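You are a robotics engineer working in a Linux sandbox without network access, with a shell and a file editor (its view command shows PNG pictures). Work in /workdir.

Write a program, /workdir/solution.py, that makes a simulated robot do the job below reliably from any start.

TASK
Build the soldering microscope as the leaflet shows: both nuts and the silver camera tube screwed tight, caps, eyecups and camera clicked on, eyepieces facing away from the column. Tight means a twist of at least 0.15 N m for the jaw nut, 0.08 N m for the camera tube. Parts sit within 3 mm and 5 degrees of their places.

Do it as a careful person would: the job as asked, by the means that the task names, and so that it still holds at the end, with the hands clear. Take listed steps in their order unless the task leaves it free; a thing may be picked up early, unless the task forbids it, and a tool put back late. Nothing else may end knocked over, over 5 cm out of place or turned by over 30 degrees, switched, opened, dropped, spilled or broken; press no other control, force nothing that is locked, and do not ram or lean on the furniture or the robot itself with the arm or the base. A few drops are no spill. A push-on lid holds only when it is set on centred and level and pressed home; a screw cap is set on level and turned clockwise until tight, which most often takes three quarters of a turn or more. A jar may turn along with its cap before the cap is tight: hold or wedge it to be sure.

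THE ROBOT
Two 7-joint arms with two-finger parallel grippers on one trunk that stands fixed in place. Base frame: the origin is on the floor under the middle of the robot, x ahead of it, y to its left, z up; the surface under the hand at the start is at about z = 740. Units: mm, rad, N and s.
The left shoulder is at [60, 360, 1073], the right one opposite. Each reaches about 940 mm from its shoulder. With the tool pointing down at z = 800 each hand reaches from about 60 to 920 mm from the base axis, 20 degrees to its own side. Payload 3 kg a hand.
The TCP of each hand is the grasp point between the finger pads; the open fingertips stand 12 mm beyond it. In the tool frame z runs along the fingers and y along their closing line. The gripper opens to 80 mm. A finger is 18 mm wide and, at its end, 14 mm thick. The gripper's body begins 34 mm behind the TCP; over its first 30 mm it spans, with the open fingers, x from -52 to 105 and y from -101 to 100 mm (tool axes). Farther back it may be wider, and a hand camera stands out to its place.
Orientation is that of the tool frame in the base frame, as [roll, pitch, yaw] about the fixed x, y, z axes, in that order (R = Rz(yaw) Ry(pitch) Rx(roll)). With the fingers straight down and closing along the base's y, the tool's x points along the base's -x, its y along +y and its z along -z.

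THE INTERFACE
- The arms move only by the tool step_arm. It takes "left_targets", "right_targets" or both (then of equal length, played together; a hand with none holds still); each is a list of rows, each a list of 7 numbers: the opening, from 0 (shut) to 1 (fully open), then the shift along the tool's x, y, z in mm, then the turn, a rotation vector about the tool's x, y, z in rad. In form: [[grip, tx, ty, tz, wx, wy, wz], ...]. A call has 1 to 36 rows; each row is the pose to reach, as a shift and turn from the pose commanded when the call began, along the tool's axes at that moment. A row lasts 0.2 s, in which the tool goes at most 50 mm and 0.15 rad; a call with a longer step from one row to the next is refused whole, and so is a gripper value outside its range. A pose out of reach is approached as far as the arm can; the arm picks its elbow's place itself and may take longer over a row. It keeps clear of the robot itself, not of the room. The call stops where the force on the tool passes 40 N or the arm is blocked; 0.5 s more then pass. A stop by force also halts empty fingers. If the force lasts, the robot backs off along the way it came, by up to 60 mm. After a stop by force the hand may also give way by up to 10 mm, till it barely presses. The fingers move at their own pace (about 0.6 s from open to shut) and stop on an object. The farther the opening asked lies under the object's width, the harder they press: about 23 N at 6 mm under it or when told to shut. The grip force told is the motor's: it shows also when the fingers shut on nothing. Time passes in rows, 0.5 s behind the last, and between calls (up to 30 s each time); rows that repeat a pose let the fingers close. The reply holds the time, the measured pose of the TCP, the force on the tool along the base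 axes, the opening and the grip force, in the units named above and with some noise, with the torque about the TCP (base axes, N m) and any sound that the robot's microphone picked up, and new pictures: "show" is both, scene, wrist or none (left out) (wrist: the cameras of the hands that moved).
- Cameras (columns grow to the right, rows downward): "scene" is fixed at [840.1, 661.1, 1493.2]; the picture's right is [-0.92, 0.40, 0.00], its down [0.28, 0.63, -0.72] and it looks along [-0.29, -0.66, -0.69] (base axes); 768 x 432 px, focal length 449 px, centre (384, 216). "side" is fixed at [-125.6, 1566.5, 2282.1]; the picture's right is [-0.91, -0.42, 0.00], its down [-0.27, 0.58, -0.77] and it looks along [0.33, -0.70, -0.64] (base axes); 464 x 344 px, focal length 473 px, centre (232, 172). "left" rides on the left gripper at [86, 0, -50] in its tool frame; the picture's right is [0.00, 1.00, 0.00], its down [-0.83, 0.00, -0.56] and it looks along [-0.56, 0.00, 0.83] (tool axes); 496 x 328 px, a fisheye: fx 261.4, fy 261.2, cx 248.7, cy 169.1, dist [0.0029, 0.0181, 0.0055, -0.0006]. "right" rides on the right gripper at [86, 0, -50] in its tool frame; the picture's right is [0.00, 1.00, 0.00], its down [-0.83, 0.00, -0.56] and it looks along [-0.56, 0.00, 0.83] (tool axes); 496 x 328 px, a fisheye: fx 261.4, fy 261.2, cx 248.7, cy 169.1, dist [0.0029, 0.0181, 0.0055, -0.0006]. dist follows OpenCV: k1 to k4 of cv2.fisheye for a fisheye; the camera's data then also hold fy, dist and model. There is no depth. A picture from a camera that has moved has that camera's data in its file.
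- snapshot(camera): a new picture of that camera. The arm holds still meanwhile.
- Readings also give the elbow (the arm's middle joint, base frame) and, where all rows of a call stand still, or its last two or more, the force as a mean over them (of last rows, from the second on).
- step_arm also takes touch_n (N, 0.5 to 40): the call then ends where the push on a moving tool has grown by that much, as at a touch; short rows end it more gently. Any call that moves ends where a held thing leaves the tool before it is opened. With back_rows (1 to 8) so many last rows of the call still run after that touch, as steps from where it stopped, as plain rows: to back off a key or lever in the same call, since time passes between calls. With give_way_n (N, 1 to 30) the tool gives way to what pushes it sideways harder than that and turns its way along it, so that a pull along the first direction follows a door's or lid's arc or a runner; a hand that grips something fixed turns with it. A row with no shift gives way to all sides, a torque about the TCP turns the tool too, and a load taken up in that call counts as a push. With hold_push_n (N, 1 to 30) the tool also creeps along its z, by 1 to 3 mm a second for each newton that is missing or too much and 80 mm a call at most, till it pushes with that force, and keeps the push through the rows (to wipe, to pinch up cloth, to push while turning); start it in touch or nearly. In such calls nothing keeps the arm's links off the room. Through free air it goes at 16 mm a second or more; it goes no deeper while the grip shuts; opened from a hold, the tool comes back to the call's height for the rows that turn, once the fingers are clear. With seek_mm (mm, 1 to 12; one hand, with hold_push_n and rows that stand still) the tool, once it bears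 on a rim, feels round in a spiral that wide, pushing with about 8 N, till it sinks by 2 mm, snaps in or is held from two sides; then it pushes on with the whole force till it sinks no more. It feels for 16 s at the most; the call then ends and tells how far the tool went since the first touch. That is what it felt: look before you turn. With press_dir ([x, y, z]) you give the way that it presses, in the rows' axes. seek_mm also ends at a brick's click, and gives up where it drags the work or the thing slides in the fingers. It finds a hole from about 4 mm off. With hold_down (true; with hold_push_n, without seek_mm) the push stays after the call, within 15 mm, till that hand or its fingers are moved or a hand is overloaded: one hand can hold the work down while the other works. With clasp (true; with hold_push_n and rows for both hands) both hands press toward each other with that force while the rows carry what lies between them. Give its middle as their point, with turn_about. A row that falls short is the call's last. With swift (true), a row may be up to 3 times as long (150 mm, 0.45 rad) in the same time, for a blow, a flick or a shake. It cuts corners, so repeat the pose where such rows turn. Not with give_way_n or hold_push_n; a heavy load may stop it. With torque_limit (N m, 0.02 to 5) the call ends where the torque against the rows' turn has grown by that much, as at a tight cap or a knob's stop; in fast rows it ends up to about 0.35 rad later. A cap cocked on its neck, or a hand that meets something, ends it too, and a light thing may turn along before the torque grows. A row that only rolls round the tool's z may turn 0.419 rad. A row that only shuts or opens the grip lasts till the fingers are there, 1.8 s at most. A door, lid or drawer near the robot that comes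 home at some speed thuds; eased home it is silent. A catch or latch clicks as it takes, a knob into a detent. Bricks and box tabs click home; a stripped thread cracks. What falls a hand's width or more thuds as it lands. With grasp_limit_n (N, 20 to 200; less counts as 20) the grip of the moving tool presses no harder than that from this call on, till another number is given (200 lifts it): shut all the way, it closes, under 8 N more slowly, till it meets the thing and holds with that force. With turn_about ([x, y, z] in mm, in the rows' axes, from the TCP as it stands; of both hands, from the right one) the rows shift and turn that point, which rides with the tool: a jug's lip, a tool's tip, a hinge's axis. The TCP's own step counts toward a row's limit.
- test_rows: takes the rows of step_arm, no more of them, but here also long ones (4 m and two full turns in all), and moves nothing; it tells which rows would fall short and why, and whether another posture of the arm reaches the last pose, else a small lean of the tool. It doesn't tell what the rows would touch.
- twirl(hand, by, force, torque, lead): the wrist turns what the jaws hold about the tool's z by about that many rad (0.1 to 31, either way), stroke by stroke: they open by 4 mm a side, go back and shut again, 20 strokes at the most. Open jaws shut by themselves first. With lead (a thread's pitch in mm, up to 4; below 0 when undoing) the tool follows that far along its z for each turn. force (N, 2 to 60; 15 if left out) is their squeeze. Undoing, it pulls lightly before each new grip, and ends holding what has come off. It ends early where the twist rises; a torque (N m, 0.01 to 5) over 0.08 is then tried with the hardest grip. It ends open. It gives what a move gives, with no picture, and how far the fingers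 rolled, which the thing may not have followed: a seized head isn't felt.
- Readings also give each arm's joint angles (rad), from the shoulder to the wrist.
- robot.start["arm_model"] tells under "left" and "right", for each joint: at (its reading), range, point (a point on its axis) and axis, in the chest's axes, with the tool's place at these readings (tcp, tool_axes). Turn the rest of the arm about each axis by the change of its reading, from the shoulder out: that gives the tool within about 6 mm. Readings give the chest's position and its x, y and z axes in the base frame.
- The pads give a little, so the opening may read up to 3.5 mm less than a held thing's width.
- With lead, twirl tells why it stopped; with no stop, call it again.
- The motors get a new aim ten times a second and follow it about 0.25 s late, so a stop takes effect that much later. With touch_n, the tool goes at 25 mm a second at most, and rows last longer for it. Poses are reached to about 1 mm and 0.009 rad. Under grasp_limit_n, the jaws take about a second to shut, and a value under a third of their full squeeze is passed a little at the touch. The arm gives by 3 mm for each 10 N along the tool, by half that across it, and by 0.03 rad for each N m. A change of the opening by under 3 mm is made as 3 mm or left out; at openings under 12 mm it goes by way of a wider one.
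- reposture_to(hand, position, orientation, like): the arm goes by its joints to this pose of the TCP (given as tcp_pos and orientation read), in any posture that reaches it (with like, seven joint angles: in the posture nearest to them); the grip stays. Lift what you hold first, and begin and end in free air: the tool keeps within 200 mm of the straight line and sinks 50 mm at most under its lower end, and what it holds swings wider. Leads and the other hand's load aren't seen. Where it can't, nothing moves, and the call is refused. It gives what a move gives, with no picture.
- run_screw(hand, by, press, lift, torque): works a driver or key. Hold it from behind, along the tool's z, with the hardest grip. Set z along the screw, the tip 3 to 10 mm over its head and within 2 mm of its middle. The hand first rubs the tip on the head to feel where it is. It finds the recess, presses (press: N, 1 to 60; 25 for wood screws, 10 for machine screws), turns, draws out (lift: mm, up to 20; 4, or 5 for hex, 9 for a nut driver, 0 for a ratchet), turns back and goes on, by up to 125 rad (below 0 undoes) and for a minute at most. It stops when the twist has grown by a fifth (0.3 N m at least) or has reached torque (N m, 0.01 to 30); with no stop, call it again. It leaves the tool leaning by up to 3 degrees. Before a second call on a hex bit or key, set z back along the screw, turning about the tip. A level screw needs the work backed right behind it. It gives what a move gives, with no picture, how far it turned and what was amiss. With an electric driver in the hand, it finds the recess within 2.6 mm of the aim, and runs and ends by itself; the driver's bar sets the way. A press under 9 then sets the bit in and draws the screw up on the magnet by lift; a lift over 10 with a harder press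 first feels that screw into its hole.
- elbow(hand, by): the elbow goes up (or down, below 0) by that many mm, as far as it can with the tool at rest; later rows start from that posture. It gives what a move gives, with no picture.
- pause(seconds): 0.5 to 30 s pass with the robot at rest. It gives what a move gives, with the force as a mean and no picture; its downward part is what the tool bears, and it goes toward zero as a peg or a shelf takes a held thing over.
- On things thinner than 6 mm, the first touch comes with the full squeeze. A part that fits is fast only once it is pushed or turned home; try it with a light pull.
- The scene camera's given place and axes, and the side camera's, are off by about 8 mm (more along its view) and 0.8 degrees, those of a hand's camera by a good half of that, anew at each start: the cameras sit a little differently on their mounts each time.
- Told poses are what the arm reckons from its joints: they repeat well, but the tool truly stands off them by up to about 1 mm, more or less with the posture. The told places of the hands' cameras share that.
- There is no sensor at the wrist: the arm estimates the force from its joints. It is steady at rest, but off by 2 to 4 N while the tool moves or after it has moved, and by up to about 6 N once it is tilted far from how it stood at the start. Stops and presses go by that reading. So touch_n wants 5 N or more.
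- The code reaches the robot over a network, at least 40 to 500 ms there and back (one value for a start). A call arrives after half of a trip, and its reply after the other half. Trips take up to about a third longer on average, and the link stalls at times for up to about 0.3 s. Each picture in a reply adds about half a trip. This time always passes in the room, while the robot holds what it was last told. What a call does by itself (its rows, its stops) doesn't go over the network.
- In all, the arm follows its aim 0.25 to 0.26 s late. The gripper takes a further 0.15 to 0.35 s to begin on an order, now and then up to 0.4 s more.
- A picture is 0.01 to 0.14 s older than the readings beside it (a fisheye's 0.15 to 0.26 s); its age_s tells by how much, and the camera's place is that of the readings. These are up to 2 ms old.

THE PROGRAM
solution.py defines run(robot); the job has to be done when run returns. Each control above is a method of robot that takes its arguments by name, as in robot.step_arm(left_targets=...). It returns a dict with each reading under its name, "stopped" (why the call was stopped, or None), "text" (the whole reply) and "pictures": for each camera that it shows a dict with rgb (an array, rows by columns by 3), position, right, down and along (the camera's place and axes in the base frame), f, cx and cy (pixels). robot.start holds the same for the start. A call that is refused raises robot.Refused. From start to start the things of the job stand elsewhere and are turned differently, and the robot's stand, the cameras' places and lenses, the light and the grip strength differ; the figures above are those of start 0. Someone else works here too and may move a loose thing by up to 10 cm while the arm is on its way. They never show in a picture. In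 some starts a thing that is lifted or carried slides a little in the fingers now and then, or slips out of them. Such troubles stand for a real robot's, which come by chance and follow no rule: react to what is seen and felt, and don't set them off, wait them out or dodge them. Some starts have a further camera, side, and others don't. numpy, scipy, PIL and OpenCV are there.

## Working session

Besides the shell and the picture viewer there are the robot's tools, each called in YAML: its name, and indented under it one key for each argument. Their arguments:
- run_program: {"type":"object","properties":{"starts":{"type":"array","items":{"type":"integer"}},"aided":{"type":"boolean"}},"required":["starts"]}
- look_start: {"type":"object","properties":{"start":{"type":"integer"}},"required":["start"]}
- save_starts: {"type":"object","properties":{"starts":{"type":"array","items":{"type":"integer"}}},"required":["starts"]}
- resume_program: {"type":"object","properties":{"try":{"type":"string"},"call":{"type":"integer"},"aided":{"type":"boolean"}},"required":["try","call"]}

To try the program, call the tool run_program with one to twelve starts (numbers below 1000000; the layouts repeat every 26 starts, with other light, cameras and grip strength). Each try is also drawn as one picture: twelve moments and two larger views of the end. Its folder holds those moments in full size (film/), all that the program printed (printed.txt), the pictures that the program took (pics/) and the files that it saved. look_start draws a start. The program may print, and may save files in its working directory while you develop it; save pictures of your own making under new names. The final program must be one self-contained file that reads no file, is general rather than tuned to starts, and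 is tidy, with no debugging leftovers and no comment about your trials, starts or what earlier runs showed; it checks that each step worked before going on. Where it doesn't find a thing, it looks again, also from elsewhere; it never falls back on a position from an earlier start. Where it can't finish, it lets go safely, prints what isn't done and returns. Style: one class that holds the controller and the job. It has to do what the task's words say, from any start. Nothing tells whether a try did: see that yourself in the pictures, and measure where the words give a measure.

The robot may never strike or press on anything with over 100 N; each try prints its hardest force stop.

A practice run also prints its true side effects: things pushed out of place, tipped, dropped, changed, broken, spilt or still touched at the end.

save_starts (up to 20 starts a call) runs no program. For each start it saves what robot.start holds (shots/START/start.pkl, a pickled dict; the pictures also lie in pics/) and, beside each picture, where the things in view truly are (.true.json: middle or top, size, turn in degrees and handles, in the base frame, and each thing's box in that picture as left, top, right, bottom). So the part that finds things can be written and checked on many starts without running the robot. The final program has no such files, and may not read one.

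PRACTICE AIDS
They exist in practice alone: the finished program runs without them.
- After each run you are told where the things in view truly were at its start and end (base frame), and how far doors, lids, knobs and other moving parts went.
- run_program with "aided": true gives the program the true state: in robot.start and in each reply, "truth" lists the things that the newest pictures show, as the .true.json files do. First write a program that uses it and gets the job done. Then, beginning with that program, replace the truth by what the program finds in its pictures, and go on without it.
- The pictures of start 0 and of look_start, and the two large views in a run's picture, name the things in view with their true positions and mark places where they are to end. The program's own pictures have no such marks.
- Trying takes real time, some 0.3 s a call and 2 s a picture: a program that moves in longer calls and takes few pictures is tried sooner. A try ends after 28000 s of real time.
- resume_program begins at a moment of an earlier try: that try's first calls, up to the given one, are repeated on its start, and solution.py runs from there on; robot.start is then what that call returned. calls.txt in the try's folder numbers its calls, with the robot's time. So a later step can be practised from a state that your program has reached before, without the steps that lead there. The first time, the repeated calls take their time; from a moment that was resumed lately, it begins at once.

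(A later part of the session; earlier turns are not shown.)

run_program:
  starts: [160,161,162,163,164,165,166,167,168,179,181,206]

```text
start 160: the program ran to its end; ended at 2050 s after 933 calls; force stops 0; side effects: none; picture: runs/049_start160/film.png
truly, at the start (base frame, mm): microscope base middle [727.0, 10.0, 775.0], turned -89.0 degrees; board holder middle [626.0, 411.0, 758.0], turned -106.0 degrees; phone circuit board middle [604.0, 175.0, 754.0], turned -121.0 degrees; holder jaw middle [903.0, 303.0, 745.0], turned -151.0 degrees; holder jaw middle [542.0, 261.0, 745.0], turned 78.0 degrees; square column middle [883.0, 158.0, 845.0], turned -115.0 degrees; height sleeve middle [777.0, 189.0, 775.0], turned -50.0 degrees; focus arm middle [754.0, 332.0, 769.0], turned 159.0 degrees; ring light middle [825.0, -347.0, 758.0], turned -90.0 degrees; objective lens middle [744.0, -313.0, 754.0], turned -90.0 degrees; microscope head middle [822.0, -165.0, 806.0], turned -63.0 degrees; eyepiece middle [569.0, -44.0, 763.0], turned 106.0 degrees; eyepiece middle [526.0, -291.0, 763.0], turned -53.0 degrees; jaw nut middle [721.0, -183.0, 747.0], turned 159.0 degrees; jaw nut middle [587.0, -109.0, 747.0], turned -94.0 degrees; column cap middle [511.0, 133.0, 748.0], turned -42.0 degrees
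truly, at the end (base frame, mm): microscope base middle [726.0, 10.0, 775.0], turned -89.0 degrees; board holder middle [701.0, 9.0, 778.0], turned -89.0 degrees; phone circuit board middle [701.0, 9.0, 780.0], turned 91.0 degrees; holder jaw middle [700.0, 52.0, 785.0], turned 91.0 degrees; holder jaw middle [701.0, -34.0, 785.0], turned -89.0 degrees; square column middle [811.0, 11.0, 860.0], turned -89.0 degrees; height sleeve middle [811.0, 11.0, 845.0], turned -170.0 degrees; focus arm middle [747.0, 10.0, 908.0], turned -89.0 degrees; ring light middle [701.0, 10.0, 886.0], turned -52.0 degrees; objective lens middle [701.0, 10.0, 901.0], turned -59.0 degrees; microscope head middle [690.0, 11.0, 956.0], turned -90.0 degrees; eyepiece middle [649.0, -20.0, 1012.0], turned 179.0 degrees; eyepiece middle [649.0, 42.0, 1012.0], turned 9.0 degrees; jaw nut middle [701.0, 56.0, 797.0], turned 133.0 degrees; jaw nut middle [702.0, -38.0, 797.0], turned -170.0 degrees; column cap middle [809.0, 11.0, 956.0], turned 1.0 degrees
478 TROUBLE the left arm was stopped: stopped (left hand): the held thing left the tool; the commanded pose is now the measured one; #479 SEARCH ['arm'] [733. 275.]; #552 heard: thud | stopped (right h; #552 TROUBLE the right arm was stopped: stopped (right hand): the held thing left the tool; the commanded pose is now the measured one; #553 SEARCH ['ring'] [ 825. -346.]; #559 SEARCH ['ring'] [ 814. -228.]; #588 ASIDE ring [638. 365.]; #599 SEARCH ['ring'] [638. 365.]; #775 SCREWED tube 0.1 -2.0
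calls 933 clock 2050.1 cpu 431

start 161: the program ran to its end; ended at 1972 s after 902 calls; force stops 0; side effects: none; picture: runs/049_start161/film.png
truly, at the start (base frame, mm): microscope base middle [550.0, -35.0, 775.0], turned -89.0 degrees; board holder middle [495.0, 279.0, 758.0], turned -90.0 degrees; phone circuit board middle [431.0, 130.0, 754.0], turned -82.0 degrees; holder jaw middle [421.0, 337.0, 745.0], turned -112.0 degrees; holder jaw middle [651.0, 249.0, 745.0], turned -6.0 degrees; square column middle [600.0, 109.0, 845.0], turned -85.0 degrees; height sleeve middle [511.0, 104.0, 775.0], turned 126.0 degrees; focus arm middle [783.0, 282.0, 769.0], turned -179.0 degrees; ring light middle [422.0, -462.0, 758.0], turned 88.0 degrees; objective lens middle [386.0, -258.0, 754.0], turned -8.0 degrees; microscope head middle [672.0, -209.0, 806.0], turned -82.0 degrees; eyepiece middle [737.0, 24.0, 763.0], turned -64.0 degrees; eyepiece middle [651.0, -300.0, 763.0], turned -12.0 degrees; jaw nut middle [354.0, 57.0, 747.0], turned -7.0 degrees; jaw nut middle [358.0, 144.0, 747.0], turned -13.0 degrees; column cap middle [794.0, 29.0, 748.0], turned 126.0 degrees
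truly, at the end (base frame, mm): microscope base middle [550.0, -35.0, 775.0], turned -89.0 degrees; board holder middle [525.0, -35.0, 778.0], turned -89.0 degrees; phone circuit board middle [524.0, -35.0, 780.0], turned 91.0 degrees; holder jaw middle [524.0, 8.0, 785.0], turned 90.0 degrees; holder jaw middle [525.0, -78.0, 785.0], turned -89.0 degrees; square column middle [634.0, -33.0, 860.0], turned -179.0 degrees; height sleeve middle [634.0, -34.0, 845.0], turned -161.0 degrees; focus arm middle [571.0, -34.0, 908.0], turned -89.0 degrees; ring light middle [524.0, -35.0, 886.0], turned -133.0 degrees; objective lens middle [524.0, -35.0, 901.0], turned 27.0 degrees; microscope head middle [512.0, -34.0, 956.0], turned -90.0 degrees; eyepiece middle [471.0, -3.0, 1012.0], turned -105.0 degrees; eyepiece middle [472.0, -65.0, 1012.0], turned 77.0 degrees; jaw nut middle [525.0, -82.0, 797.0], turned 63.0 degrees; jaw nut middle [524.0, 12.0, 797.0], turned -154.0 degrees; column cap middle [633.0, -33.0, 956.0], turned 2.0 degrees
#54 SEARCH ['jaw'] [419. 334.]; #81 ASIDE cap [ 503. -250.]; #314 SCREWED first nut 0.39 -3.9; #429 SCREWED second nut 0.27 -3.9; #499 heard: thud | stopped (left ha; #499 TROUBLE the left arm was stopped: stopped (left hand): the held thing left the tool; the commanded pose is now the measured one; #500 SEARCH ['arm'] [780. 205.]; #728 SCREWED tube 0.29 -2.0
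calls 902 clock 1971.4 cpu 366

start 162: the program ran to its end; ended at 2089 s after 1014 calls; force stops 0; side effects: none; picture: runs/049_start162/film.png
truly, at the start (base frame, mm): microscope base middle [648.0, -57.0, 775.0], turned -88.0 degrees; board holder middle [602.0, 237.0, 758.0], turned -93.0 degrees; phone circuit board middle [528.0, 88.0, 754.0], turned -98.0 degrees; holder jaw middle [730.0, 288.0, 745.0], turned -104.0 degrees; holder jaw middle [516.0, 208.0, 745.0], turned 133.0 degrees; square column middle [838.0, 120.0, 845.0], turned -60.0 degrees; height sleeve middle [734.0, 193.0, 775.0], turned 142.0 degrees; focus arm middle [873.0, 263.0, 769.0], turned 121.0 degrees; ring light middle [826.0, -403.0, 758.0], turned -93.0 degrees; objective lens middle [733.0, -373.0, 754.0], turned -21.0 degrees; microscope head middle [744.0, -225.0, 806.0], turned -90.0 degrees; eyepiece middle [846.0, 25.0, 763.0], turned -9.0 degrees; eyepiece middle [521.0, -454.0, 763.0], turned 55.0 degrees; jaw nut middle [461.0, 132.0, 747.0], turned -58.0 degrees; jaw nut middle [851.0, -60.0, 747.0], turned -106.0 degrees; column cap middle [487.0, 288.0, 748.0], turned -72.0 degrees
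truly, at the end (base frame, mm): microscope base middle [648.0, -57.0, 775.0], turned -88.0 degrees; board holder middle [623.0, -58.0, 778.0], turned -88.0 degrees; phone circuit board middle [623.0, -58.0, 780.0], turned -88.0 degrees; holder jaw middle [622.0, -16.0, 785.0], turned 92.0 degrees; holder jaw middle [624.0, -100.0, 785.0], turned -88.0 degrees; square column middle [732.0, -54.0, 860.0], turned 2.0 degrees; height sleeve middle [733.0, -54.0, 845.0], turned 112.0 degrees; focus arm middle [669.0, -56.0, 908.0], turned -88.0 degrees; ring light middle [623.0, -58.0, 886.0], turned -108.0 degrees; objective lens middle [623.0, -57.0, 901.0], turned 56.0 degrees; microscope head middle [611.0, -58.0, 956.0], turned -87.0 degrees; eyepiece middle [569.0, -29.0, 1012.0], turned 69.0 degrees; eyepiece middle [572.0, -91.0, 1012.0], turned 89.0 degrees; jaw nut middle [625.0, -105.0, 797.0], turned 4.0 degrees; jaw nut middle [622.0, -11.0, 797.0], turned 74.0 degrees; column cap middle [731.0, -54.0, 956.0], turned -88.0 degrees
 the eyepiece is not in the fingers; #822 SEARCH ['eyepiece'] [568. 200.]; #830 SEARCH ['eyepiece'] [607. 212.]; #846 ASIDE eyepiece [568. 290.]; #856 SEARCH ['eyepiece'] [568. 290.]; #875 heard: thud | stopped (left ha; #875 TROUBLE the left arm was stopped: stopped (left hand): the held thing left the tool; the commanded pose is now the measured one; #876 SEARCH ['eyepiece'] [574. 130.]; #886 SEARCH ['eyepiece'] [629. 146.]; #903 ASIDE eyepiece [568. 245.]; #913 SEARCH ['eyepiece'] [568. 245.]
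calls 1014 clock 2089.4 cpu 381

start 163: the program ran to its end; ended at 2036 s after 1021 calls; force stops 0; side effects: none; picture: runs/049_start163/film.png
truly, at the start (base frame, mm): microscope base middle [663.0, 62.0, 775.0], turned -93.0 degrees; board holder middle [638.0, 356.0, 758.0], turned 130.0 degrees; phone circuit board middle [595.0, 210.0, 754.0], turned -108.0 degrees; holder jaw middle [532.0, 361.0, 745.0], turned 80.0 degrees; holder jaw middle [634.0, 495.0, 745.0], turned -125.0 degrees; square column middle [754.0, 214.0, 845.0], turned -86.0 degrees; height sleeve middle [565.0, -96.0, 775.0], turned 1.0 degrees; focus arm middle [766.0, 405.0, 769.0], turned 175.0 degrees; ring light middle [780.0, -332.0, 758.0], turned -76.0 degrees; objective lens middle [685.0, -286.0, 754.0], turned 75.0 degrees; microscope head middle [785.0, -110.0, 806.0], turned -108.0 degrees; eyepiece middle [652.0, -130.0, 763.0], turned -99.0 degrees; eyepiece middle [533.0, -185.0, 763.0], turned -179.0 degrees; jaw nut middle [482.0, 283.0, 747.0], turned 35.0 degrees; jaw nut middle [685.0, 214.0, 747.0], turned -167.0 degrees; column cap middle [464.0, 340.0, 748.0], turned -111.0 degrees
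truly, at the end (base frame, mm): microscope base middle [663.0, 61.0, 775.0], turned -93.0 degrees; board holder middle [638.0, 63.0, 778.0], turned 87.0 degrees; phone circuit board middle [638.0, 62.0, 780.0], turned 87.0 degrees; holder jaw middle [641.0, 105.0, 785.0], turned 87.0 degrees; holder jaw middle [636.0, 19.0, 785.0], turned -93.0 degrees; square column middle [747.0, 58.0, 860.0], turned -93.0 degrees; height sleeve middle [748.0, 58.0, 845.0], turned 43.0 degrees; focus arm middle [684.0, 61.0, 908.0], turned -93.0 degrees; ring light middle [638.0, 63.0, 886.0], turned -49.0 degrees; objective lens middle [638.0, 63.0, 901.0], turned 117.0 degrees; microscope head middle [626.0, 64.0, 956.0], turned -93.0 degrees; eyepiece middle [584.0, 35.0, 1012.0], turned -34.0 degrees; eyepiece middle [587.0, 97.0, 1012.0], turned -116.0 degrees; jaw nut middle [636.0, 16.0, 797.0], turned -47.0 degrees; jaw nut middle [641.0, 109.0, 797.0], turned 179.0 degrees; column cap middle [746.0, 58.0, 956.0], turned -93.0 degrees
#50 SEARCH ['jaw'] [631. 492.]; #346 SCREWED first nut -0.03 -14.3; #352 TROUBLE it does not get tight; #415 SCREWED first nut 0.11 -8.5; #579 SCREWED second nut 0.12 -12.4; #863 SCREWED tube 0.24 -2.0
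calls 1021 clock 2036.2 cpu 309

start 164: the program ran to its end; ended at 2636 s after 1191 calls; force stops 1, the hardest at 40 N; side effects: none; picture: runs/049_start164/film.png
truly, at the start (base frame, mm): microscope base middle [607.0, 55.0, 775.0], turned -96.0 degrees; board holder middle [554.0, 506.0, 758.0], turned -172.0 degrees; phone circuit board middle [437.0, 228.0, 754.0], turned -86.0 degrees; holder jaw middle [601.0, 261.0, 745.0], turned 167.0 degrees; holder jaw middle [453.0, 349.0, 745.0], turned 136.0 degrees; square column middle [687.0, 209.0, 845.0], turned -82.0 degrees; height sleeve middle [790.0, 190.0, 775.0], turned 131.0 degrees; focus arm middle [750.0, 327.0, 769.0], turned 79.0 degrees; ring light middle [562.0, -178.0, 758.0], turned -157.0 degrees; objective lens middle [597.0, -328.0, 754.0], turned -154.0 degrees; microscope head middle [666.0, -108.0, 806.0], turned -89.0 degrees; eyepiece middle [747.0, -220.0, 763.0], turned 174.0 degrees; eyepiece middle [807.0, 129.0, 763.0], turned 175.0 degrees; jaw nut middle [566.0, 365.0, 747.0], turned 50.0 degrees; jaw nut middle [497.0, -75.0, 747.0], turned -130.0 degrees; column cap middle [410.0, 117.0, 748.0], turned 161.0 degrees
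truly, at the end (base frame, mm): microscope base middle [607.0, 55.0, 775.0], turned -96.0 degrees; board holder middle [582.0, 57.0, 778.0], turned 84.0 degrees; phone circuit board middle [582.0, 58.0, 780.0], turned -96.0 degrees; holder jaw middle [586.0, 100.0, 785.0], turned 83.0 degrees; holder jaw middle [577.0, 15.0, 785.0], turned -96.0 degrees; square column middle [691.0, 46.0, 860.0], turned -96.0 degrees; height sleeve middle [691.0, 46.0, 845.0], turned 126.0 degrees; focus arm middle [628.0, 52.0, 908.0], turned -96.0 degrees; ring light middle [582.0, 57.0, 886.0], turned 109.0 degrees; objective lens middle [582.0, 56.0, 901.0], turned -115.0 degrees; microscope head middle [570.0, 58.0, 956.0], turned -97.0 degrees; eyepiece middle [526.0, 32.0, 1012.0], turned -116.0 degrees; eyepiece middle [534.0, 93.0, 1012.0], turned 92.0 degrees; jaw nut middle [577.0, 10.0, 797.0], turned 2.0 degrees; jaw nut middle [587.0, 104.0, 797.0], turned -146.0 degrees; column cap middle [689.0, 45.0, 956.0], turned 85.0 degrees
ube'] [553. -81.]; #194 TROUBLE the nut is not where it was; #194 SEARCH ['nut'] [566. 365.]; #202 SEARCH ['nut'] [549. 290.]; #398 SCREWED first nut -0.07 -14.2; #404 TROUBLE it does not get tight; #491 SCREWED first nut 0.14 -13.0; #656 TROUBLE the left hand stopped short: stopped in row 2 (left hand): the force on the tool passed its limit at 40 N (the readings are from after the stop); the commanded pose is now the measured one; #743 SCREWED second nut 0.11 -3.9; #1021 SCREWED tube 0.23 -2.0
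calls 1191 clock 2636.0 cpu 339

start 165: the program ran to its end; ended at 1675 s after 850 calls; force stops 0; side effects: none; picture: runs/049_start165/film.png
truly, at the start (base frame, mm): microscope base middle [649.0, 65.0, 775.0], turned -90.0 degrees; board holder middle [670.0, 348.0, 758.0], turned 85.0 degrees; phone circuit board middle [590.0, 211.0, 754.0], turned -109.0 degrees; holder jaw middle [506.0, 266.0, 745.0], turned -49.0 degrees; holder jaw middle [472.0, 119.0, 745.0], turned 2.0 degrees; square column middle [867.0, 146.0, 845.0], turned -61.0 degrees; height sleeve middle [737.0, 219.0, 775.0], turned -114.0 degrees; focus arm middle [840.0, 341.0, 769.0], turned 94.0 degrees; ring light middle [548.0, -196.0, 758.0], turned 83.0 degrees; objective lens middle [752.0, -365.0, 754.0], turned -44.0 degrees; microscope head middle [744.0, -125.0, 806.0], turned -90.0 degrees; eyepiece middle [747.0, -217.0, 763.0], turned 179.0 degrees; eyepiece middle [473.0, -137.0, 763.0], turned 55.0 degrees; jaw nut middle [636.0, -145.0, 747.0], turned -101.0 degrees; jaw nut middle [850.0, 16.0, 747.0], turned -178.0 degrees; column cap middle [587.0, 344.0, 748.0], turned -174.0 degrees
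truly, at the end (base frame, mm): microscope base middle [649.0, 65.0, 775.0], turned -91.0 degrees; board holder middle [624.0, 65.0, 778.0], turned -91.0 degrees; phone circuit board middle [623.0, 65.0, 780.0], turned 89.0 degrees; holder jaw middle [623.0, 22.0, 785.0], turned -91.0 degrees; holder jaw middle [624.0, 109.0, 785.0], turned 89.0 degrees; square column middle [733.0, 64.0, 860.0], turned -91.0 degrees; height sleeve middle [734.0, 64.0, 845.0], turned 139.0 degrees; focus arm middle [670.0, 65.0, 908.0], turned -91.0 degrees; ring light middle [623.0, 66.0, 886.0], turned 84.0 degrees; objective lens middle [624.0, 66.0, 901.0], turned -1.0 degrees; microscope head middle [612.0, 67.0, 956.0], turned -91.0 degrees; eyepiece middle [572.0, 99.0, 1012.0], turned -115.0 degrees; eyepiece middle [570.0, 37.0, 1012.0], turned 94.0 degrees; jaw nut middle [623.0, 18.0, 797.0], turned -107.0 degrees; jaw nut middle [624.0, 112.0, 797.0], turned -5.0 degrees; column cap middle [732.0, 65.0, 956.0], turned 179.0 degrees
#51 SEARCH ['jaw'] [508. 263.]; #270 SCREWED first nut 0.24 -3.9; #384 SCREWED second nut 0.18 -3.9; #670 SCREWED tube 0.23 -2.0
calls 850 clock 1674.6 cpu 273

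start 166: the program ran to its end; ended at 2150 s after 1010 calls; force stops 0; side effects: none; picture: runs/049_start166/film.png
truly, at the start (base frame, mm): microscope base middle [697.0, -65.0, 775.0], turned -94.0 degrees; board holder middle [627.0, 145.0, 758.0], turned -77.0 degrees; phone circuit board middle [498.0, 117.0, 754.0], turned -92.0 degrees; holder jaw middle [520.0, 192.0, 745.0], turned -115.0 degrees; holder jaw middle [546.0, 332.0, 745.0], turned 69.0 degrees; square column middle [779.0, 111.0, 845.0], turned -108.0 degrees; height sleeve middle [852.0, 288.0, 775.0], turned 130.0 degrees; focus arm middle [730.0, 260.0, 769.0], turned -179.0 degrees; ring light middle [832.0, -348.0, 758.0], turned -170.0 degrees; objective lens middle [486.0, -355.0, 754.0], turned -99.0 degrees; microscope head middle [689.0, -276.0, 806.0], turned -106.0 degrees; eyepiece middle [527.0, -84.0, 763.0], turned -30.0 degrees; eyepiece middle [703.0, -383.0, 763.0], turned 160.0 degrees; jaw nut middle [462.0, -45.0, 747.0], turned -97.0 degrees; jaw nut middle [519.0, 48.0, 747.0], turned 33.0 degrees; column cap middle [853.0, 196.0, 748.0], turned -126.0 degrees
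truly, at the end (base frame, mm): microscope base middle [697.0, -65.0, 775.0], turned -94.0 degrees; board holder middle [672.0, -63.0, 778.0], turned 86.0 degrees; phone circuit board middle [672.0, -63.0, 780.0], turned -94.0 degrees; holder jaw middle [669.0, -106.0, 785.0], turned -94.0 degrees; holder jaw middle [675.0, -20.0, 785.0], turned 86.0 degrees; square column middle [781.0, -70.0, 860.0], turned -94.0 degrees; height sleeve middle [782.0, -70.0, 845.0], turned 156.0 degrees; focus arm middle [718.0, -65.0, 908.0], turned -94.0 degrees; ring light middle [672.0, -62.0, 886.0], turned -157.0 degrees; objective lens middle [672.0, -62.0, 901.0], turned -85.0 degrees; microscope head middle [661.0, -61.0, 956.0], turned -93.0 degrees; eyepiece middle [622.0, -28.0, 1012.0], turned 178.0 degrees; eyepiece middle [618.0, -90.0, 1012.0], turned -140.0 degrees; jaw nut middle [675.0, -16.0, 797.0], turned -113.0 degrees; jaw nut middle [669.0, -110.0, 797.0], turned -90.0 degrees; column cap middle [780.0, -69.0, 956.0], turned -94.0 degrees
#48 SEARCH ['jaw'] [546. 336.]; #274 SCREWED first nut 0.21 -3.9; #384 SCREWED second nut 0.13 -3.9; #409 not in: column; #424 not in: column; #439 not in: column; #454 not in: column; #456 TROUBLE it does not go on; #456 ASIDE column [780. 111.]; #493 not in: column; #508 not in: column; #523 not in: column; #538 not in: column; #540 TROUBLE it does not go on; #540 ASIDE column [780. 111.]; #585 not in: column; #857 SCREWED tube 0.21 -2.0
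calls 1010 clock 2150.2 cpu 315

start 167: the program ran to its end; ended at 2020 s after 993 calls; force stops 0; side effects: none; picture: runs/049_start167/film.png
truly, at the start (base frame, mm): microscope base middle [713.0, 60.0, 775.0], turned -90.0 degrees; board holder middle [627.0, 457.0, 758.0], turned -93.0 degrees; phone circuit board middle [591.0, 234.0, 754.0], turned -58.0 degrees; holder jaw middle [617.0, 335.0, 745.0], turned -170.0 degrees; holder jaw middle [558.0, 373.0, 745.0], turned 171.0 degrees; square column middle [911.0, 105.0, 845.0], turned -100.0 degrees; height sleeve middle [704.0, 197.0, 775.0], turned 37.0 degrees; focus arm middle [877.0, 400.0, 769.0], turned 173.0 degrees; ring light middle [857.0, -149.0, 758.0], turned -114.0 degrees; objective lens middle [676.0, -355.0, 754.0], turned -112.0 degrees; microscope head middle [701.0, -150.0, 806.0], turned -97.0 degrees; eyepiece middle [834.0, -233.0, 763.0], turned 104.0 degrees; eyepiece middle [516.0, -287.0, 763.0], turned 52.0 degrees; jaw nut middle [533.0, 153.0, 747.0], turned 106.0 degrees; jaw nut middle [644.0, -62.0, 747.0], turned 62.0 degrees; column cap middle [812.0, 192.0, 748.0], turned -172.0 degrees
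truly, at the end (base frame, mm): microscope base middle [713.0, 60.0, 775.0], turned -90.0 degrees; board holder middle [688.0, 60.0, 778.0], turned -90.0 degrees; phone circuit board middle [687.0, 61.0, 780.0], turned -90.0 degrees; holder jaw middle [688.0, 103.0, 785.0], turned 89.0 degrees; holder jaw middle [687.0, 17.0, 785.0], turned -90.0 degrees; square column middle [797.0, 61.0, 860.0], turned -90.0 degrees; height sleeve middle [797.0, 61.0, 845.0], turned 51.0 degrees; focus arm middle [734.0, 61.0, 908.0], turned -90.0 degrees; ring light middle [687.0, 61.0, 886.0], turned -110.0 degrees; objective lens middle [688.0, 61.0, 901.0], turned -82.0 degrees; microscope head middle [675.0, 61.0, 956.0], turned -91.0 degrees; eyepiece middle [635.0, 93.0, 1012.0], turned 89.0 degrees; eyepiece middle [634.0, 32.0, 1012.0], turned 118.0 degrees; jaw nut middle [688.0, 13.0, 797.0], turned -178.0 degrees; jaw nut middle [688.0, 107.0, 797.0], turned 59.0 degrees; column cap middle [796.0, 61.0, 956.0], turned -90.0 degrees
#271 SCREWED first nut 0.23 -3.9; #403 SCREWED second nut 0.11 -7.2; #414 TROUBLE the column is not in the fingers; #416 SEARCH ['column'] [912. 105.]; #488 ASIDE arm [560. 350.]; #506 TROUBLE the arm is not where it was; #506 SEARCH ['arm'] [560. 350.]; #578 TROUBLE the ring is not in the fingers; #580 SEARCH ['ring'] [ 857. -149.]; #589 SEARCH ['ring'] [ 878. -185.]; #815 SCREWED tube 0.2 -2.0
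calls 993 clock 2019.9 cpu 351

start 168: the program ran to its end; ended at 1876 s after 891 calls; force stops 0; side effects: none; picture: runs/049_start168/film.png
truly, at the start (base frame, mm): microscope base middle [693.0, 17.0, 775.0], turned -87.0 degrees; board holder middle [638.0, 260.0, 758.0], turned 116.0 degrees; phone circuit board middle [509.0, 173.0, 754.0], turned -95.0 degrees; holder jaw middle [516.0, 269.0, 745.0], turned 13.0 degrees; holder jaw middle [468.0, 449.0, 745.0], turned -104.0 degrees; square column middle [819.0, 186.0, 845.0], turned -81.0 degrees; height sleeve middle [544.0, 458.0, 775.0], turned 84.0 degrees; focus arm middle [761.0, 407.0, 769.0], turned -176.0 degrees; ring light middle [700.0, -377.0, 758.0], turned -90.0 degrees; objective lens middle [560.0, -285.0, 754.0], turned 79.0 degrees; microscope head middle [793.0, -143.0, 806.0], turned -86.0 degrees; eyepiece middle [475.0, -199.0, 763.0], turned 61.0 degrees; eyepiece middle [535.0, -365.0, 763.0], turned 96.0 degrees; jaw nut middle [454.0, 350.0, 747.0], turned -11.0 degrees; jaw nut middle [486.0, -52.0, 747.0], turned 135.0 degrees; column cap middle [524.0, 78.0, 748.0], turned -95.0 degrees
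truly, at the end (base frame, mm): microscope base middle [693.0, 17.0, 775.0], turned -87.0 degrees; board holder middle [668.0, 15.0, 778.0], turned 93.0 degrees; phone circuit board middle [667.0, 16.0, 780.0], turned -87.0 degrees; holder jaw middle [669.0, -28.0, 785.0], turned -87.0 degrees; holder jaw middle [665.0, 58.0, 785.0], turned 93.0 degrees; square column middle [777.0, 22.0, 860.0], turned -87.0 degrees; height sleeve middle [777.0, 22.0, 845.0], turned -124.0 degrees; focus arm middle [714.0, 19.0, 908.0], turned -87.0 degrees; ring light middle [668.0, 17.0, 886.0], turned -57.0 degrees; objective lens middle [668.0, 18.0, 901.0], turned 96.0 degrees; microscope head middle [657.0, 18.0, 956.0], turned -88.0 degrees; eyepiece middle [615.0, 47.0, 1012.0], turned 119.0 degrees; eyepiece middle [617.0, -14.0, 1012.0], turned 171.0 degrees; jaw nut middle [666.0, 62.0, 797.0], turned -21.0 degrees; jaw nut middle [670.0, -31.0, 797.0], turned 101.0 degrees; column cap middle [776.0, 22.0, 956.0], turned -87.0 degrees
#49 SEARCH ['jaw'] [466. 445.]; #280 SCREWED first nut 0.33 -3.9; #426 SCREWED second nut 0.13 -8.5; #609 TROUBLE the head is not in the fingers; #611 SEARCH ['head'] [ 812. -142.]; #618 SEARCH ['head'] [ 761. -145.]; #736 SCREWED tube 0.27 -2.0
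calls 891 clock 1875.8 cpu 362

start 179: the program ran to its end; ended at 1997 s after 968 calls; force stops 0; side effects: none; picture: runs/049_start179/film.png
truly, at the start (base frame, mm): microscope base middle [558.0, 12.0, 775.0], turned -96.0 degrees; board holder middle [527.0, 428.0, 758.0], turned 88.0 degrees; phone circuit board middle [449.0, 191.0, 754.0], turned -100.0 degrees; holder jaw middle [537.0, 279.0, 745.0], turned 28.0 degrees; holder jaw middle [426.0, 310.0, 745.0], turned 36.0 degrees; square column middle [621.0, 191.0, 845.0], turned -86.0 degrees; height sleeve middle [525.0, 161.0, 775.0], turned 75.0 degrees; focus arm middle [845.0, 199.0, 769.0], turned 68.0 degrees; ring light middle [784.0, -38.0, 758.0], turned 56.0 degrees; objective lens middle [618.0, -388.0, 754.0], turned 116.0 degrees; microscope head middle [627.0, -155.0, 806.0], turned -87.0 degrees; eyepiece middle [538.0, -145.0, 763.0], turned 17.0 degrees; eyepiece middle [612.0, -312.0, 763.0], turned -113.0 degrees; jaw nut middle [379.0, -98.0, 747.0], turned -174.0 degrees; jaw nut middle [356.0, 81.0, 747.0], turned 105.0 degrees; column cap middle [620.0, 280.0, 748.0], turned 12.0 degrees
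truly, at the end (base frame, mm): microscope base middle [558.0, 12.0, 775.0], turned -96.0 degrees; board holder middle [533.0, 14.0, 778.0], turned 84.0 degrees; phone circuit board middle [534.0, 14.0, 780.0], turned -96.0 degrees; holder jaw middle [537.0, 56.0, 785.0], turned 84.0 degrees; holder jaw middle [529.0, -29.0, 785.0], turned -97.0 degrees; square column middle [642.0, 3.0, 860.0], turned -96.0 degrees; height sleeve middle [643.0, 4.0, 845.0], turned -112.0 degrees; focus arm middle [579.0, 9.0, 908.0], turned -96.0 degrees; ring light middle [533.0, 14.0, 886.0], turned -142.0 degrees; objective lens middle [534.0, 14.0, 901.0], turned -173.0 degrees; microscope head middle [522.0, 15.0, 956.0], turned -96.0 degrees; eyepiece middle [478.0, -11.0, 1012.0], turned 45.0 degrees; eyepiece middle [484.0, 50.0, 1012.0], turned 3.0 degrees; jaw nut middle [528.0, -33.0, 797.0], turned -94.0 degrees; jaw nut middle [538.0, 61.0, 797.0], turned 147.0 degrees; column cap middle [641.0, 3.0, 956.0], turned -96.0 degrees
#93 slid sleeve [-6 12  0]; #93 ASIDE sleeve [566. 380.]; #310 SCREWED first nut 0.13 -3.9; #452 SCREWED second nut 0.12 -9.1; #596 TROUBLE it does not sit right; #771 SCREWED tube 0.2 -2.0; #893 not in: first cup; #942 not in: second cup
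calls 968 clock 1996.7 cpu 367

start 181: the program ran to its end; ended at 2104 s after 1104 calls; force stops 0; side effects: none; picture: runs/049_start181/film.png
truly, at the start (base frame, mm): microscope base middle [560.0, -3.0, 775.0], turned -84.0 degrees; board holder middle [457.0, 264.0, 758.0], turned -91.0 degrees; phone circuit board middle [343.0, 186.0, 754.0], turned -122.0 degrees; holder jaw middle [334.0, 274.0, 745.0], turned 150.0 degrees; holder jaw middle [442.0, 390.0, 745.0], turned 128.0 degrees; square column middle [681.0, 164.0, 845.0], turned -84.0 degrees; height sleeve middle [688.0, 310.0, 775.0], turned 64.0 degrees; focus arm middle [567.0, 421.0, 769.0], turned -162.0 degrees; ring light middle [504.0, -391.0, 758.0], turned -5.0 degrees; objective lens middle [652.0, -290.0, 754.0], turned -177.0 degrees; microscope head middle [493.0, -188.0, 806.0], turned -95.0 degrees; eyepiece middle [394.0, -61.0, 763.0], turned 10.0 degrees; eyepiece middle [574.0, -357.0, 763.0], turned -145.0 degrees; jaw nut middle [372.0, 390.0, 747.0], turned -176.0 degrees; jaw nut middle [375.0, 72.0, 747.0], turned -101.0 degrees; column cap middle [519.0, 137.0, 748.0], turned 79.0 degrees
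truly, at the end (base frame, mm): microscope base middle [560.0, -3.0, 775.0], turned -84.0 degrees; board holder middle [535.0, -5.0, 778.0], turned 96.0 degrees; phone circuit board middle [535.0, -5.0, 780.0], turned -85.0 degrees; holder jaw middle [539.0, -48.0, 785.0], turned -84.0 degrees; holder jaw middle [530.0, 38.0, 785.0], turned 96.0 degrees; square column middle [644.0, 6.0, 860.0], turned -84.0 degrees; height sleeve middle [644.0, 6.0, 845.0], turned -139.0 degrees; focus arm middle [581.0, -1.0, 908.0], turned -84.0 degrees; ring light middle [535.0, -6.0, 886.0], turned 32.0 degrees; objective lens middle [536.0, -6.0, 901.0], turned -153.0 degrees; microscope head middle [524.0, -6.0, 956.0], turned -84.0 degrees; eyepiece middle [486.0, -41.0, 1012.0], turned -130.0 degrees; eyepiece middle [480.0, 21.0, 1012.0], turned -54.0 degrees; jaw nut middle [531.0, 41.0, 797.0], turned 115.0 degrees; jaw nut middle [540.0, -52.0, 797.0], turned -65.0 degrees; column cap middle [643.0, 6.0, 956.0], turned -174.0 degrees
#52 SEARCH ['jaw'] [331. 275.]; #169 TROUBLE the nut is not where it was; #171 SEARCH ['nut'] [375.  71.]; #179 SEARCH ['nut'] [424. 132.]; #511 SCREWED first nut 0.04 -14.2; #517 TROUBLE it does not get tight; #548 SCREWED first nut 0.24 -3.9; #661 SCREWED second nut 0.22 -3.9; #947 SCREWED tube 0.23 -2.0
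calls 1104 clock 2103.7 cpu 323

start 206: the program ran to its end; ended at 2535 s after 1056 calls; force stops 0; side effects: none; picture: runs/049_start206/film.png
truly, at the start (base frame, mm): microscope base middle [716.0, 47.0, 775.0], turned 87.0 degrees; board holder middle [625.0, 240.0, 758.0], turned -71.0 degrees; phone circuit board middle [495.0, 186.0, 754.0], turned -110.0 degrees; holder jaw middle [480.0, 272.0, 745.0], turned -75.0 degrees; holder jaw middle [497.0, 408.0, 745.0], turned 17.0 degrees; square column middle [748.0, 221.0, 845.0], turned -91.0 degrees; height sleeve middle [835.0, 179.0, 775.0], turned 48.0 degrees; focus arm middle [864.0, 379.0, 769.0], turned 148.0 degrees; ring light middle [820.0, -252.0, 758.0], turned 96.0 degrees; objective lens middle [593.0, -224.0, 754.0], turned -128.0 degrees; microscope head middle [709.0, -116.0, 806.0], turned -86.0 degrees; eyepiece middle [577.0, -125.0, 763.0], turned -61.0 degrees; eyepiece middle [496.0, 88.0, 763.0], turned 47.0 degrees; jaw nut middle [607.0, -73.0, 747.0], turned -150.0 degrees; jaw nut middle [515.0, -152.0, 747.0], turned 97.0 degrees; column cap middle [528.0, -3.0, 748.0], turned -73.0 degrees
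truly, at the end (base frame, mm): microscope base middle [716.0, 47.0, 775.0], turned 87.0 degrees; board holder middle [741.0, 46.0, 778.0], turned 87.0 degrees; phone circuit board middle [741.0, 46.0, 780.0], turned -93.0 degrees; holder jaw middle [744.0, 88.0, 785.0], turned 87.0 degrees; holder jaw middle [739.0, 2.0, 785.0], turned -93.0 degrees; square column middle [632.0, 51.0, 860.0], turned -92.0 degrees; height sleeve middle [631.0, 51.0, 845.0], turned -105.0 degrees; focus arm middle [695.0, 48.0, 908.0], turned 88.0 degrees; ring light middle [741.0, 46.0, 886.0], turned 79.0 degrees; objective lens middle [741.0, 46.0, 901.0], turned -146.0 degrees; microscope head middle [753.0, 45.0, 956.0], turned 86.0 degrees; eyepiece middle [791.0, 12.0, 1012.0], turned 177.0 degrees; eyepiece middle [796.0, 74.0, 1012.0], turned -70.0 degrees; jaw nut middle [739.0, -1.0, 797.0], turned -164.0 degrees; jaw nut middle [743.0, 93.0, 797.0], turned 56.0 degrees; column cap middle [633.0, 51.0, 956.0], turned -2.0 degrees
column [-1  7  0]; #497 ASIDE sleeve [560. 275.]; #579 slid cap [-4  5  5]; #778 SCREWED tube 0.16 -2.0; #912 heard: thud | stopped (left ha; #912 TROUBLE the left arm was stopped: stopped (left hand): the held thing left the tool; the commanded pose is now the measured one; #913 SEARCH ['cup'] [ 660. -283.]; #923 SEARCH ['cup'] [ 767. -172.]; #937 slid cup [-2  0  6]; #937 ASIDE cup [ 560. -183.]; #947 SEARCH ['cup'] [ 560. -173.]; #966 ASIDE cup [ 560. -280.]; #976 SEARCH ['cup'] [ 563. -281.]
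calls 1056 clock 2534.5 cpu 510
```

```bash
cd /workdir; for r in runs/049_*; do echo "$r g=$(grep -m1 -A8 '^\* screw' $r/trace.txt | grep -o ' g=[0-9.]*' | sort -t= -k2 -n | tail -1)"; grep "^\* \(stroke\|screw\)" $r/trace.txt | awk '/screw/{printf "\n   %s t%d %s..%s h%.1f: ",$3,$4,$5,$6,$NF; left=6.283*$NF; next} {left-=$3; if(left<1) printf "%d ", $4*100}'; echo; done | grep -v "^$"
```

```text
runs/049_start160 g= g=28.4
   left t0 -1.0..1.8 h5.7: -5 -1 -4 4 9 6 16 -1 11 13 11 
   right t0 -1.2..1.6 h5.7: 2 -2 -1 37 30 16 16 
   right t0 -1.4..1.4 h3.0: 11 13 8 9 
runs/049_start161 g= g=36.8
   left t0 -1.4..1.4 h5.7: -8 -1 -2 28 37 35 44 
   left t14 -1.0..1.7 h5.7: -12 2 -2 7 40 33 23 24 
   left t0 -1.4..1.4 h3.0: 10 30 28 28 
runs/049_start162 g= g=34.3
   left t0 -2.1..0.4 h5.7: -4 5 -1 -3 32 33 19 20 
   right t0 -1.4..1.4 h5.7: 2 -1 -5 22 6 15 5 19 
   left t0 -1.4..1.4 h3.0: 8 12 8 16 
runs/049_start163 g= g=35.9
   left t0 -1.1..1.7 h5.7: 5 -2 7 31 0 0 12 13 1 -12 0 2 -5 -11 -4 -1 4 -5 -1 2 -5 -1 -2 
   left t0 -1.1..1.7 h0.3: 30 3 9 16 6 7 11 2 14 -5 9 11 8 15 
   left t0 -0.8..2.0 h5.7: -2 1 -6 21 -4 10 -2 -10 9 -2 11 4 13 8 -1 11 -8 12 17 8 
   left t0 -1.4..1.4 h3.0: 3 32 19 20 
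runs/049_start164 g= g=33.3
   left t0 -1.9..0.2 h5.7: -9 1 -1 43 6 14 8 5 -5 -27 10 0 -6 1 -2 -8 -7 -6 7 -7 -7 -5 -10 
   left t0 -1.9..0.2 h0.0: -2 -6 2 -7 0 7 2 0 8 4 9 12 -5 -4 -2 5 2 12 17 12 
   left t0 -1.4..1.4 h5.7: -1 2 -4 18 -7 2 0 6 7 10 0 -3 5 2 -6 3 -4 2 -4 
   left t0 -1.4..1.4 h5.7: 6 13 11 13 -6 14 24 
   right t0 -1.4..1.4 h3.0: -4 20 26 22 
runs/049_start165 g= g=41.5
   left t0 -1.4..1.4 h5.7: -1 -1 -5 34 28 36 8 
   left t0 -1.4..1.4 h5.7: -1 -1 -3 50 21 23 9 
   right t0 -1.4..1.4 h3.0: 5 13 34 21 
runs/049_start166 g= g=27.5
   left t0 -0.5..2.3 h5.7: 2 -1 0 17 12 27 23 
   left t0 -1.0..1.8 h5.7: -1 -3 -3 4 22 10 8 
   right t0 -1.4..1.4 h3.0: 4 25 15 22 
runs/049_start167 g= g=30.3
   left t0 -2.2..0.6 h5.7: 0 -1 -3 25 34 16 20 
   left t0 -1.4..1.4 h5.7: -1 5 -1 17 4 2 1 8 -7 7 10 15 
   right t-14 -0.7..0.3 h3.0: -2 6 28 8 23 
runs/049_start168 g= g=43.5
   left t0 -2.0..0.4 h5.7: 7 -1 5 12 25 38 37 
   left t0 -1.4..1.4 h5.7: 2 -7 8 37 0 -1 -7 9 4 12 2 13 12 13 
   right t0 -1.4..1.4 h3.0: 3 27 28 24 
runs/049_start179 g= g=27.2
   left t0 -1.9..0.3 h5.7: -1 -2 1 5 28 1 8 30 
   left t0 -1.4..1.4 h5.7: -4 -4 4 15 11 15 5 0 16 9 6 -6 9 18 10 
   left t0 -1.4..1.4 h3.0: 11 25 15 21 
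runs/049_start181 g= g=30.2
   left t0 -0.5..0.2 h5.7: 0 -2 -2 0 8 3 5 4 6 -6 15 1 -1 -2 10 -1 14 -1 12 18 1 -2 13 0 
   left t14 -0.6..1.5 h0.0: 28 22 19 30 24 19 
   right t0 -1.4..1.4 h5.7: -1 -1 -2 13 18 23 26 
   left t0 -1.4..1.4 h3.0: 9 28 23 17 
runs/049_start206 g= g=37.1
   left t14 -0.8..2.0 h5.7: 0 2 5 24 23 26 38 
   left t0 -1.3..0.3 h5.7: 1 -1 1 4 2 25 28 35 
   left t0 -1.4..1.4 h3.0: 14 11 16 21 
```

```bash
cd /workdir; sed -n '/  #29[0-9] /,/  #345 /p' runs/049_start164/trace.txt | grep -v "^  \[" | awk '/#3(0[0-9]|1[0-9]|2[0-9]|3[0-9])|stroke/' | cut -c1-110 | head -56; echo; sed -n '/  #640 /,/  #668 /p' runs/049_start164/trace.txt | cut -c1-130 | grep -v "^  \[" | head -36
```

```text
* stroke 2.1 0.02
* stroke 2.1 -0.04
* stroke 2.1 -0.05
  #300 step_ l [] p=[577.6  10.4 805.1] F=[-1.3 -1.6 -1.2] Tz=0.0 w=23.0 g=32.9 t=741.9 
  #301 step_ l [] p=[576.9  10.1 804.9] F=[-0.3 -1.4 -0.2] Tz=0.12 w=23.0 g=33.2 t=743.9 
  #302 step_ l [] p=[576.8  10.1 804.9] F=[-0.2 -1.3 -1.2] Tz=0.03 w=33.9 g=0.0 t=745.6 
* stroke 2.1 0.09
  #303 step_ l [] p=[577.6   9.9 804.8] F=[-0.9 -2.4 -0.4] Tz=-0.01 w=33.9 g=0.2 t=750.2 
  #304 step_ l [] p=[577.8   9.9 804.9] F=[-0.8 -3.2 -1.1] Tz=0.0 w=23.0 g=33.1 t=751.9 
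  #305 step_ l [] p=[576.9  10.1 804.7] F=[-0.9 -2.2 -0.9] Tz=-0.03 w=23.0 g=33.3 t=754.0 
  #306 step_ l [] p=[577.3  10.4 804.6] F=[-1.1 -0.4 -1.4] Tz=-0.03 w=33.9 g=0.1 t=755.5 
* stroke 2.1 0.0
  #307 step_ l [] p=[577.1  10.1 804.7] F=[-1.4 -1.6  0.1] Tz=-0.1 w=33.9 g=0.1 t=760.0 
  #308 step_ l [] p=[577.3  10.4 804.4] F=[-1.8 -2.3  1.9] Tz=-0.02 w=23.0 g=32.5 t=761.7 
  #309 step_ l [] p=[577.   10.4 804.2] F=[-2.  -2.1 -0.6] Tz=-0.07 w=23.0 g=33.2 t=763.8 
  #310 step_ l [] p=[577.   10.2 803.9] F=[-1.5 -2.1 -0.6] Tz=0.02 w=33.9 g=0.0 t=765.4 
* stroke 2.1 -0.09
  #311 step_ l [] p=[577.4  10.5 804.3] F=[-0.1 -1.5 -1.1] Tz=-0.1 w=33.9 g=0.1 t=770.0 
  #312 step_ l [] p=[577.5  10.6 804.1] F=[ 0.3 -0.8 -1.3] Tz=-0.11 w=23.0 g=32.5 t=771.6 
  #313 step_ l [] p=[577.4  10.3 804. ] F=[-2.1 -0.9 -1.8] Tz=0.02 w=23.0 g=33.2 t=773.1 
  #314 step_ l [] p=[577.4  10.3 804. ] F=[-2.4 -0.9 -1.7] Tz=0.01 w=33.9 g=0.1 t=774.8 
* stroke 0.7 0.01
  #315 step_ l [] p=[577.4  10.  804.2] F=[-0.4 -1.  -0.1] Tz=-0.05 w=33.9 g=0.1 t=777.0 
  #316 step_ l [] p=[577.7  10.6 804.3] F=[-0.7 -0.8 -0.3] Tz=-0.04 w=23.0 g=33.6 t=778.6 
  #317 step_ l [] p=[577.5  10.2 804.2] F=[0.  0.7 0.4] Tz=0.07 w=23.0 g=33.0 t=779.9 
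  #318 step_ l [] p=[577.5  10.2 804.2] F=[-0.8  0.4  0.4] Tz=0.08 w=34.2 g=0.0 t=781.6 
* stroke 0.7 -0.01
  #319 step_ l [] p=[577.8  10.6 804.2] F=[-2.8 -1.  -1. ] Tz=-0.12 w=34.2 g=0.1 t=783.0 
  #320 step_ l [] p=[577.8  10.5 804.3] F=[-2.6 -0.8 -1.6] Tz=-0.11 w=22.7 g=33.1 t=784.7 
  #321 step_ l [] p=[577.7  10.1 804.2] F=[-1.  -1.3 -0.9] Tz=0.34 w=22.7 g=32.8 t=786.0 
  #322 step_ l [] p=[577.6  10.1 803.9] F=[-2.3  0.2 -0.3] Tz=-0.09 w=33.6 g=0.0 t=787.5 
* stroke 0.7 0.43
  #323 step_ l [] p=[578.2  10.8 803.9] F=[-3.3 -0.2 -1.4] Tz=-0.07 w=33.6 g=0.1 t=788.9 
  #324 step_ l [] p=[578.   10.7 803.9] F=[-0.9 -1.4 -1.6] Tz=0.03 w=22.7 g=32.9 t=790.8 
  #325 step_ l [] p=[577.2  10.7 804. ] F=[-3.3 -1.2 -1.1] Tz=0.07 w=22.7 g=32.7 t=792.1 
  #326 step_ l [] p=[577.2  10.7 804. ] F=[-2.8 -1.  -1.1] Tz=0.01 w=33.6 g=0.0 t=793.6 
* stroke 0.7 0.06
  #327 step_ l [] p=[577.8  11.2 804. ] F=[-1.9 -0.6 -0.8] Tz=-0.02 w=33.6 g=0.0 t=794.9 
  #328 step_ l [] p=[577.5  10.7 804.2] F=[-2.7  0.8 -0.6] Tz=-0.11 w=22.7 g=32.9 t=796.6 
  #329 step_ l [] p=[577.4  10.6 804.2] F=[-0.6 -0.2  1.4] Tz=0.08 w=22.7 g=32.9 t=797.9 
  #330 step_ l [] p=[577.5  10.7 804.2] F=[-0.5  0.9  0.9] Tz=-0.06 w=33.6 g=0.0 t=799.6 
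* stroke 0.7 0.14
  #331 step_ l [] p=[577.8  11.1 804.1] F=[-0.5 -2.4  0.9] Tz=0.1 w=33.6 g=0.0 t=801.0 
  #332 step_ l [] p=[577.4  10.4 804.3] F=[-3.  -1.2  2.7] Tz=0.11 w=23.0 g=33.0 t=802.7 
  #333 step_ l [] p=[577.3  10.1 804.3] F=[-1.4 -1.9  0.9] Tz=0.14 w=22.7 g=33.2 t=804.0 
  #334 step_ l [] p=[577.3  10.1 804.3] F=[-1.2 -1.5 -0.1] Tz=0.06 w=33.6 g=0.0 t=805.7 
* stroke 0.7 0.08
  #335 step_ l [] p=[577.6  10.5 804.3] F=[-1.5  0.3 -0.1] Tz=-0.05 w=33.6 g=0.1 t=807.0 
  #336 step_ l [] p=[577.5  10.4 804.2] F=[-0.2 -0.1  1.1] Tz=-0.1 w=23.0 g=32.7 t=808.7 
  #337 step_ l [] p=[577.4   9.6 804.1] F=[-0.6 -2.1  0.2] Tz=0.03 w=22.7 g=32.9 t=810.0 
  #338 step_ l [] p=[577.4   9.8 804. ] F=[-0.8 -1.2 -0.5] Tz=-0.02 w=33.6 g=0.2 t=811.6 
* stroke 0.7 0.05
  #339 step_ l [] p=[577.6   9.9 804.1] F=[-2.6  0.4  0.3] Tz=0.06 w=33.6 g=0.0 t=812.9 
* stroke 0.7 -0.05

  #640 step_ l [] p=[587.1 104.1 803.9] F=[-1.7 -2.2 -1.3] Tz=0.08 w=23.0 g=33.3 t=1360.5 
  #641 step_ l [] p=[587.1 104.1 803.9] F=[-1.3 -1.7 -1.7] Tz=0.05 w=33.9 g=0.1 t=1362.2 
* stroke 0.7 0.03
  #642 step_ l [] p=[587.1 104.2 803.8] F=[-2.6 -0.2 -0.2] Tz=0.09 w=33.9 g=0.0 t=1363.5 
  #643 step_ l [] p=[587.  104.2 803.8] F=[-1.9 -0.8  0.2] Tz=0.05 w=23.0 g=33.4 t=1365.2 
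  #644 step_ l [] p=[587.3 104.  804. ] F=[-0.7 -2.9 -2. ] Tz=-0.04 w=23.0 g=32.7 t=1366.5 
  #645 step_ l [] p=[587.1 104.1 803.9] F=[-1.1 -2.2 -2.6] Tz=0.0 w=34.2 g=0.0 t=1368.2 
* stroke 0.7 -0.04
  #646 step_ l [] p=[587.4 104.6 803.9] F=[-1.6 -2.2 -1.4] Tz=0.07 w=34.2 g=0.0 t=1369.5 
  #647 step_ l [] p=[587.3 104.6 803.8] F=[-2.1 -3.3 -2.3] Tz=0.05 w=23.0 g=33.0 t=1371.2 
  #648 step_ l [] p=[587.4 104.2 804. ] F=[-1.5 -2.4 -1.5] Tz=-0.03 w=23.0 g=33.1 t=1372.5 
  #649 step_ l [] p=[587.4 104.3 804. ] F=[-1.7 -1.  -1.3] Tz=-0.05 w=33.9 g=0.1 t=1374.2 
* stroke 0.7 0.02
  #650 step_ l [] p=[587.4 104.5 803.8] F=[-2.   0.5 -2.5] Tz=0.02 w=33.9 g=0.0 t=1375.6 
  #651 step_ l [] p=[587.3 104.3 803.8] F=[-2.5 -0.4 -0.7] Tz=-0.03 w=23.0 g=33.2 t=1377.3 
  #652 step_ l [] p=[587.5 104.1 803.9] F=[ 0.1 -2.  -1.6] Tz=-0.16 w=23.2 g=32.9 t=1378.6 
  #653 step_ l [] p=[587.3 104.3 803.9] F=[-0.5 -1.1 -1.6] Tz=-0.12 w=34.2 g=0.0 t=1380.3 
* stroke 0.7 -0.04
  #654 step_ l [] p=[587.7 104.6 803.9] F=[-3.9 -1.7 -1.7] Tz=0.13 w=34.2 g=0.1 t=1381.6 
  #655 step_ l [] p=[587.6 104.3 803.9] F=[-2.9 -0.5 -2.5] Tz=0.05 w=23.0 g=32.7 t=1383.3 
  #656 step_ l [] p=[587.5 104.4 804. ] F=[-1.9 -1.6  0. ] Tz=0.05 w=22.7 g=33.2 t=1384.8 stops so far: 1, the hardest at 40 N | s
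* TROUBLE the left hand stopped short: stopped in row 2 (left hand): the force on the tool passed its limit at 40 N (the readings 
  #657 step_ l [] p=[587.4 104.3 804. ] F=[-1.3 -1.9 -0.5] Tz=0.11 w=33.6 g=0.0 t=1386.5 stops so far: 1, the hardest at 40 N
  #658 step_ l [] p=[587.6 104.3 818.6] F=[-2.9 -2.2 -3.7] Tz=-0.04 w=33.6 g=0.1 t=1388.1 stops so far: 1, the hardest at 40 N
  #659 step_ l [] p=[586.7 104.9 863.4] F=[-2.1 -0.2 -2.2] Tz=0.14 w=33.6 g=0.1 t=1389.4 stops so far: 1, the hardest at 40 N
  #660 repos l [] p=[586.1 103.9 863.3] F=[-1.7 -2.2 -1.7] Tz=0.03 w=33.6 g=0.0 t=1395.6 stops so far: 1, the hardest at 40 N
  #661 step_ l ['show'] p=[586.2 103.9 863.4] F=[-1.4 -2.  -1.6] Tz=0.02 w=33.6 g=0.1 t=1397.1 stops so far: 1, the hardest at 40 
  #662 step_ l ['show'] p=[644.2  77.7 864.3] F=[-1.2 -1.6 -2.4] Tz=0.05 w=33.6 g=0.0 t=1399.9 stops so far: 1, the hardest at 40 
  #663 step_ l [] p=[586.5 104.2 863.2] F=[-0.1 -1.6 -2.6] Tz=-0.05 w=33.6 g=0.1 t=1401.4 stops so far: 1, the hardest at 40 N
  #664 step_ l ['show'] p=[618.2 121.  864.1] F=[-2.2 -1.4 -3. ] Tz=-0.03 w=33.6 g=0.0 t=1402.9 stops so far: 1, the hardest at 40
  #665 step_ l [] p=[586.3 104.8 863.5] F=[-0.4 -2.2 -0.9] Tz=0.01 w=33.6 g=0.0 t=1404.2 stops so far: 1, the hardest at 40 N
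  #666 step_ l [] p=[586.6 104.1 829. ] F=[-0.9 -2.7 -2.7] Tz=-0.04 w=33.6 g=0.1 t=1405.9 stops so far: 1, the hardest at 40 N
  #667 step_ l ['touch_n'] p=[586.6 104.3 808.7] F=[-1.  -1.5  0. ] Tz=0.07 w=33.6 g=0.1 t=1407.7 stops so far: 1, the hardest at 
* screw left 0.0 -1.4 1.4 5.7
  #668 step_ l [] p=[586.3 104.7 808.5] F=[-1.4 -1.6 -0.4] Tz=0.08 w=33.6 g=0.2 t=1409.8 stops so far: 1, the hardest at 40 N
```

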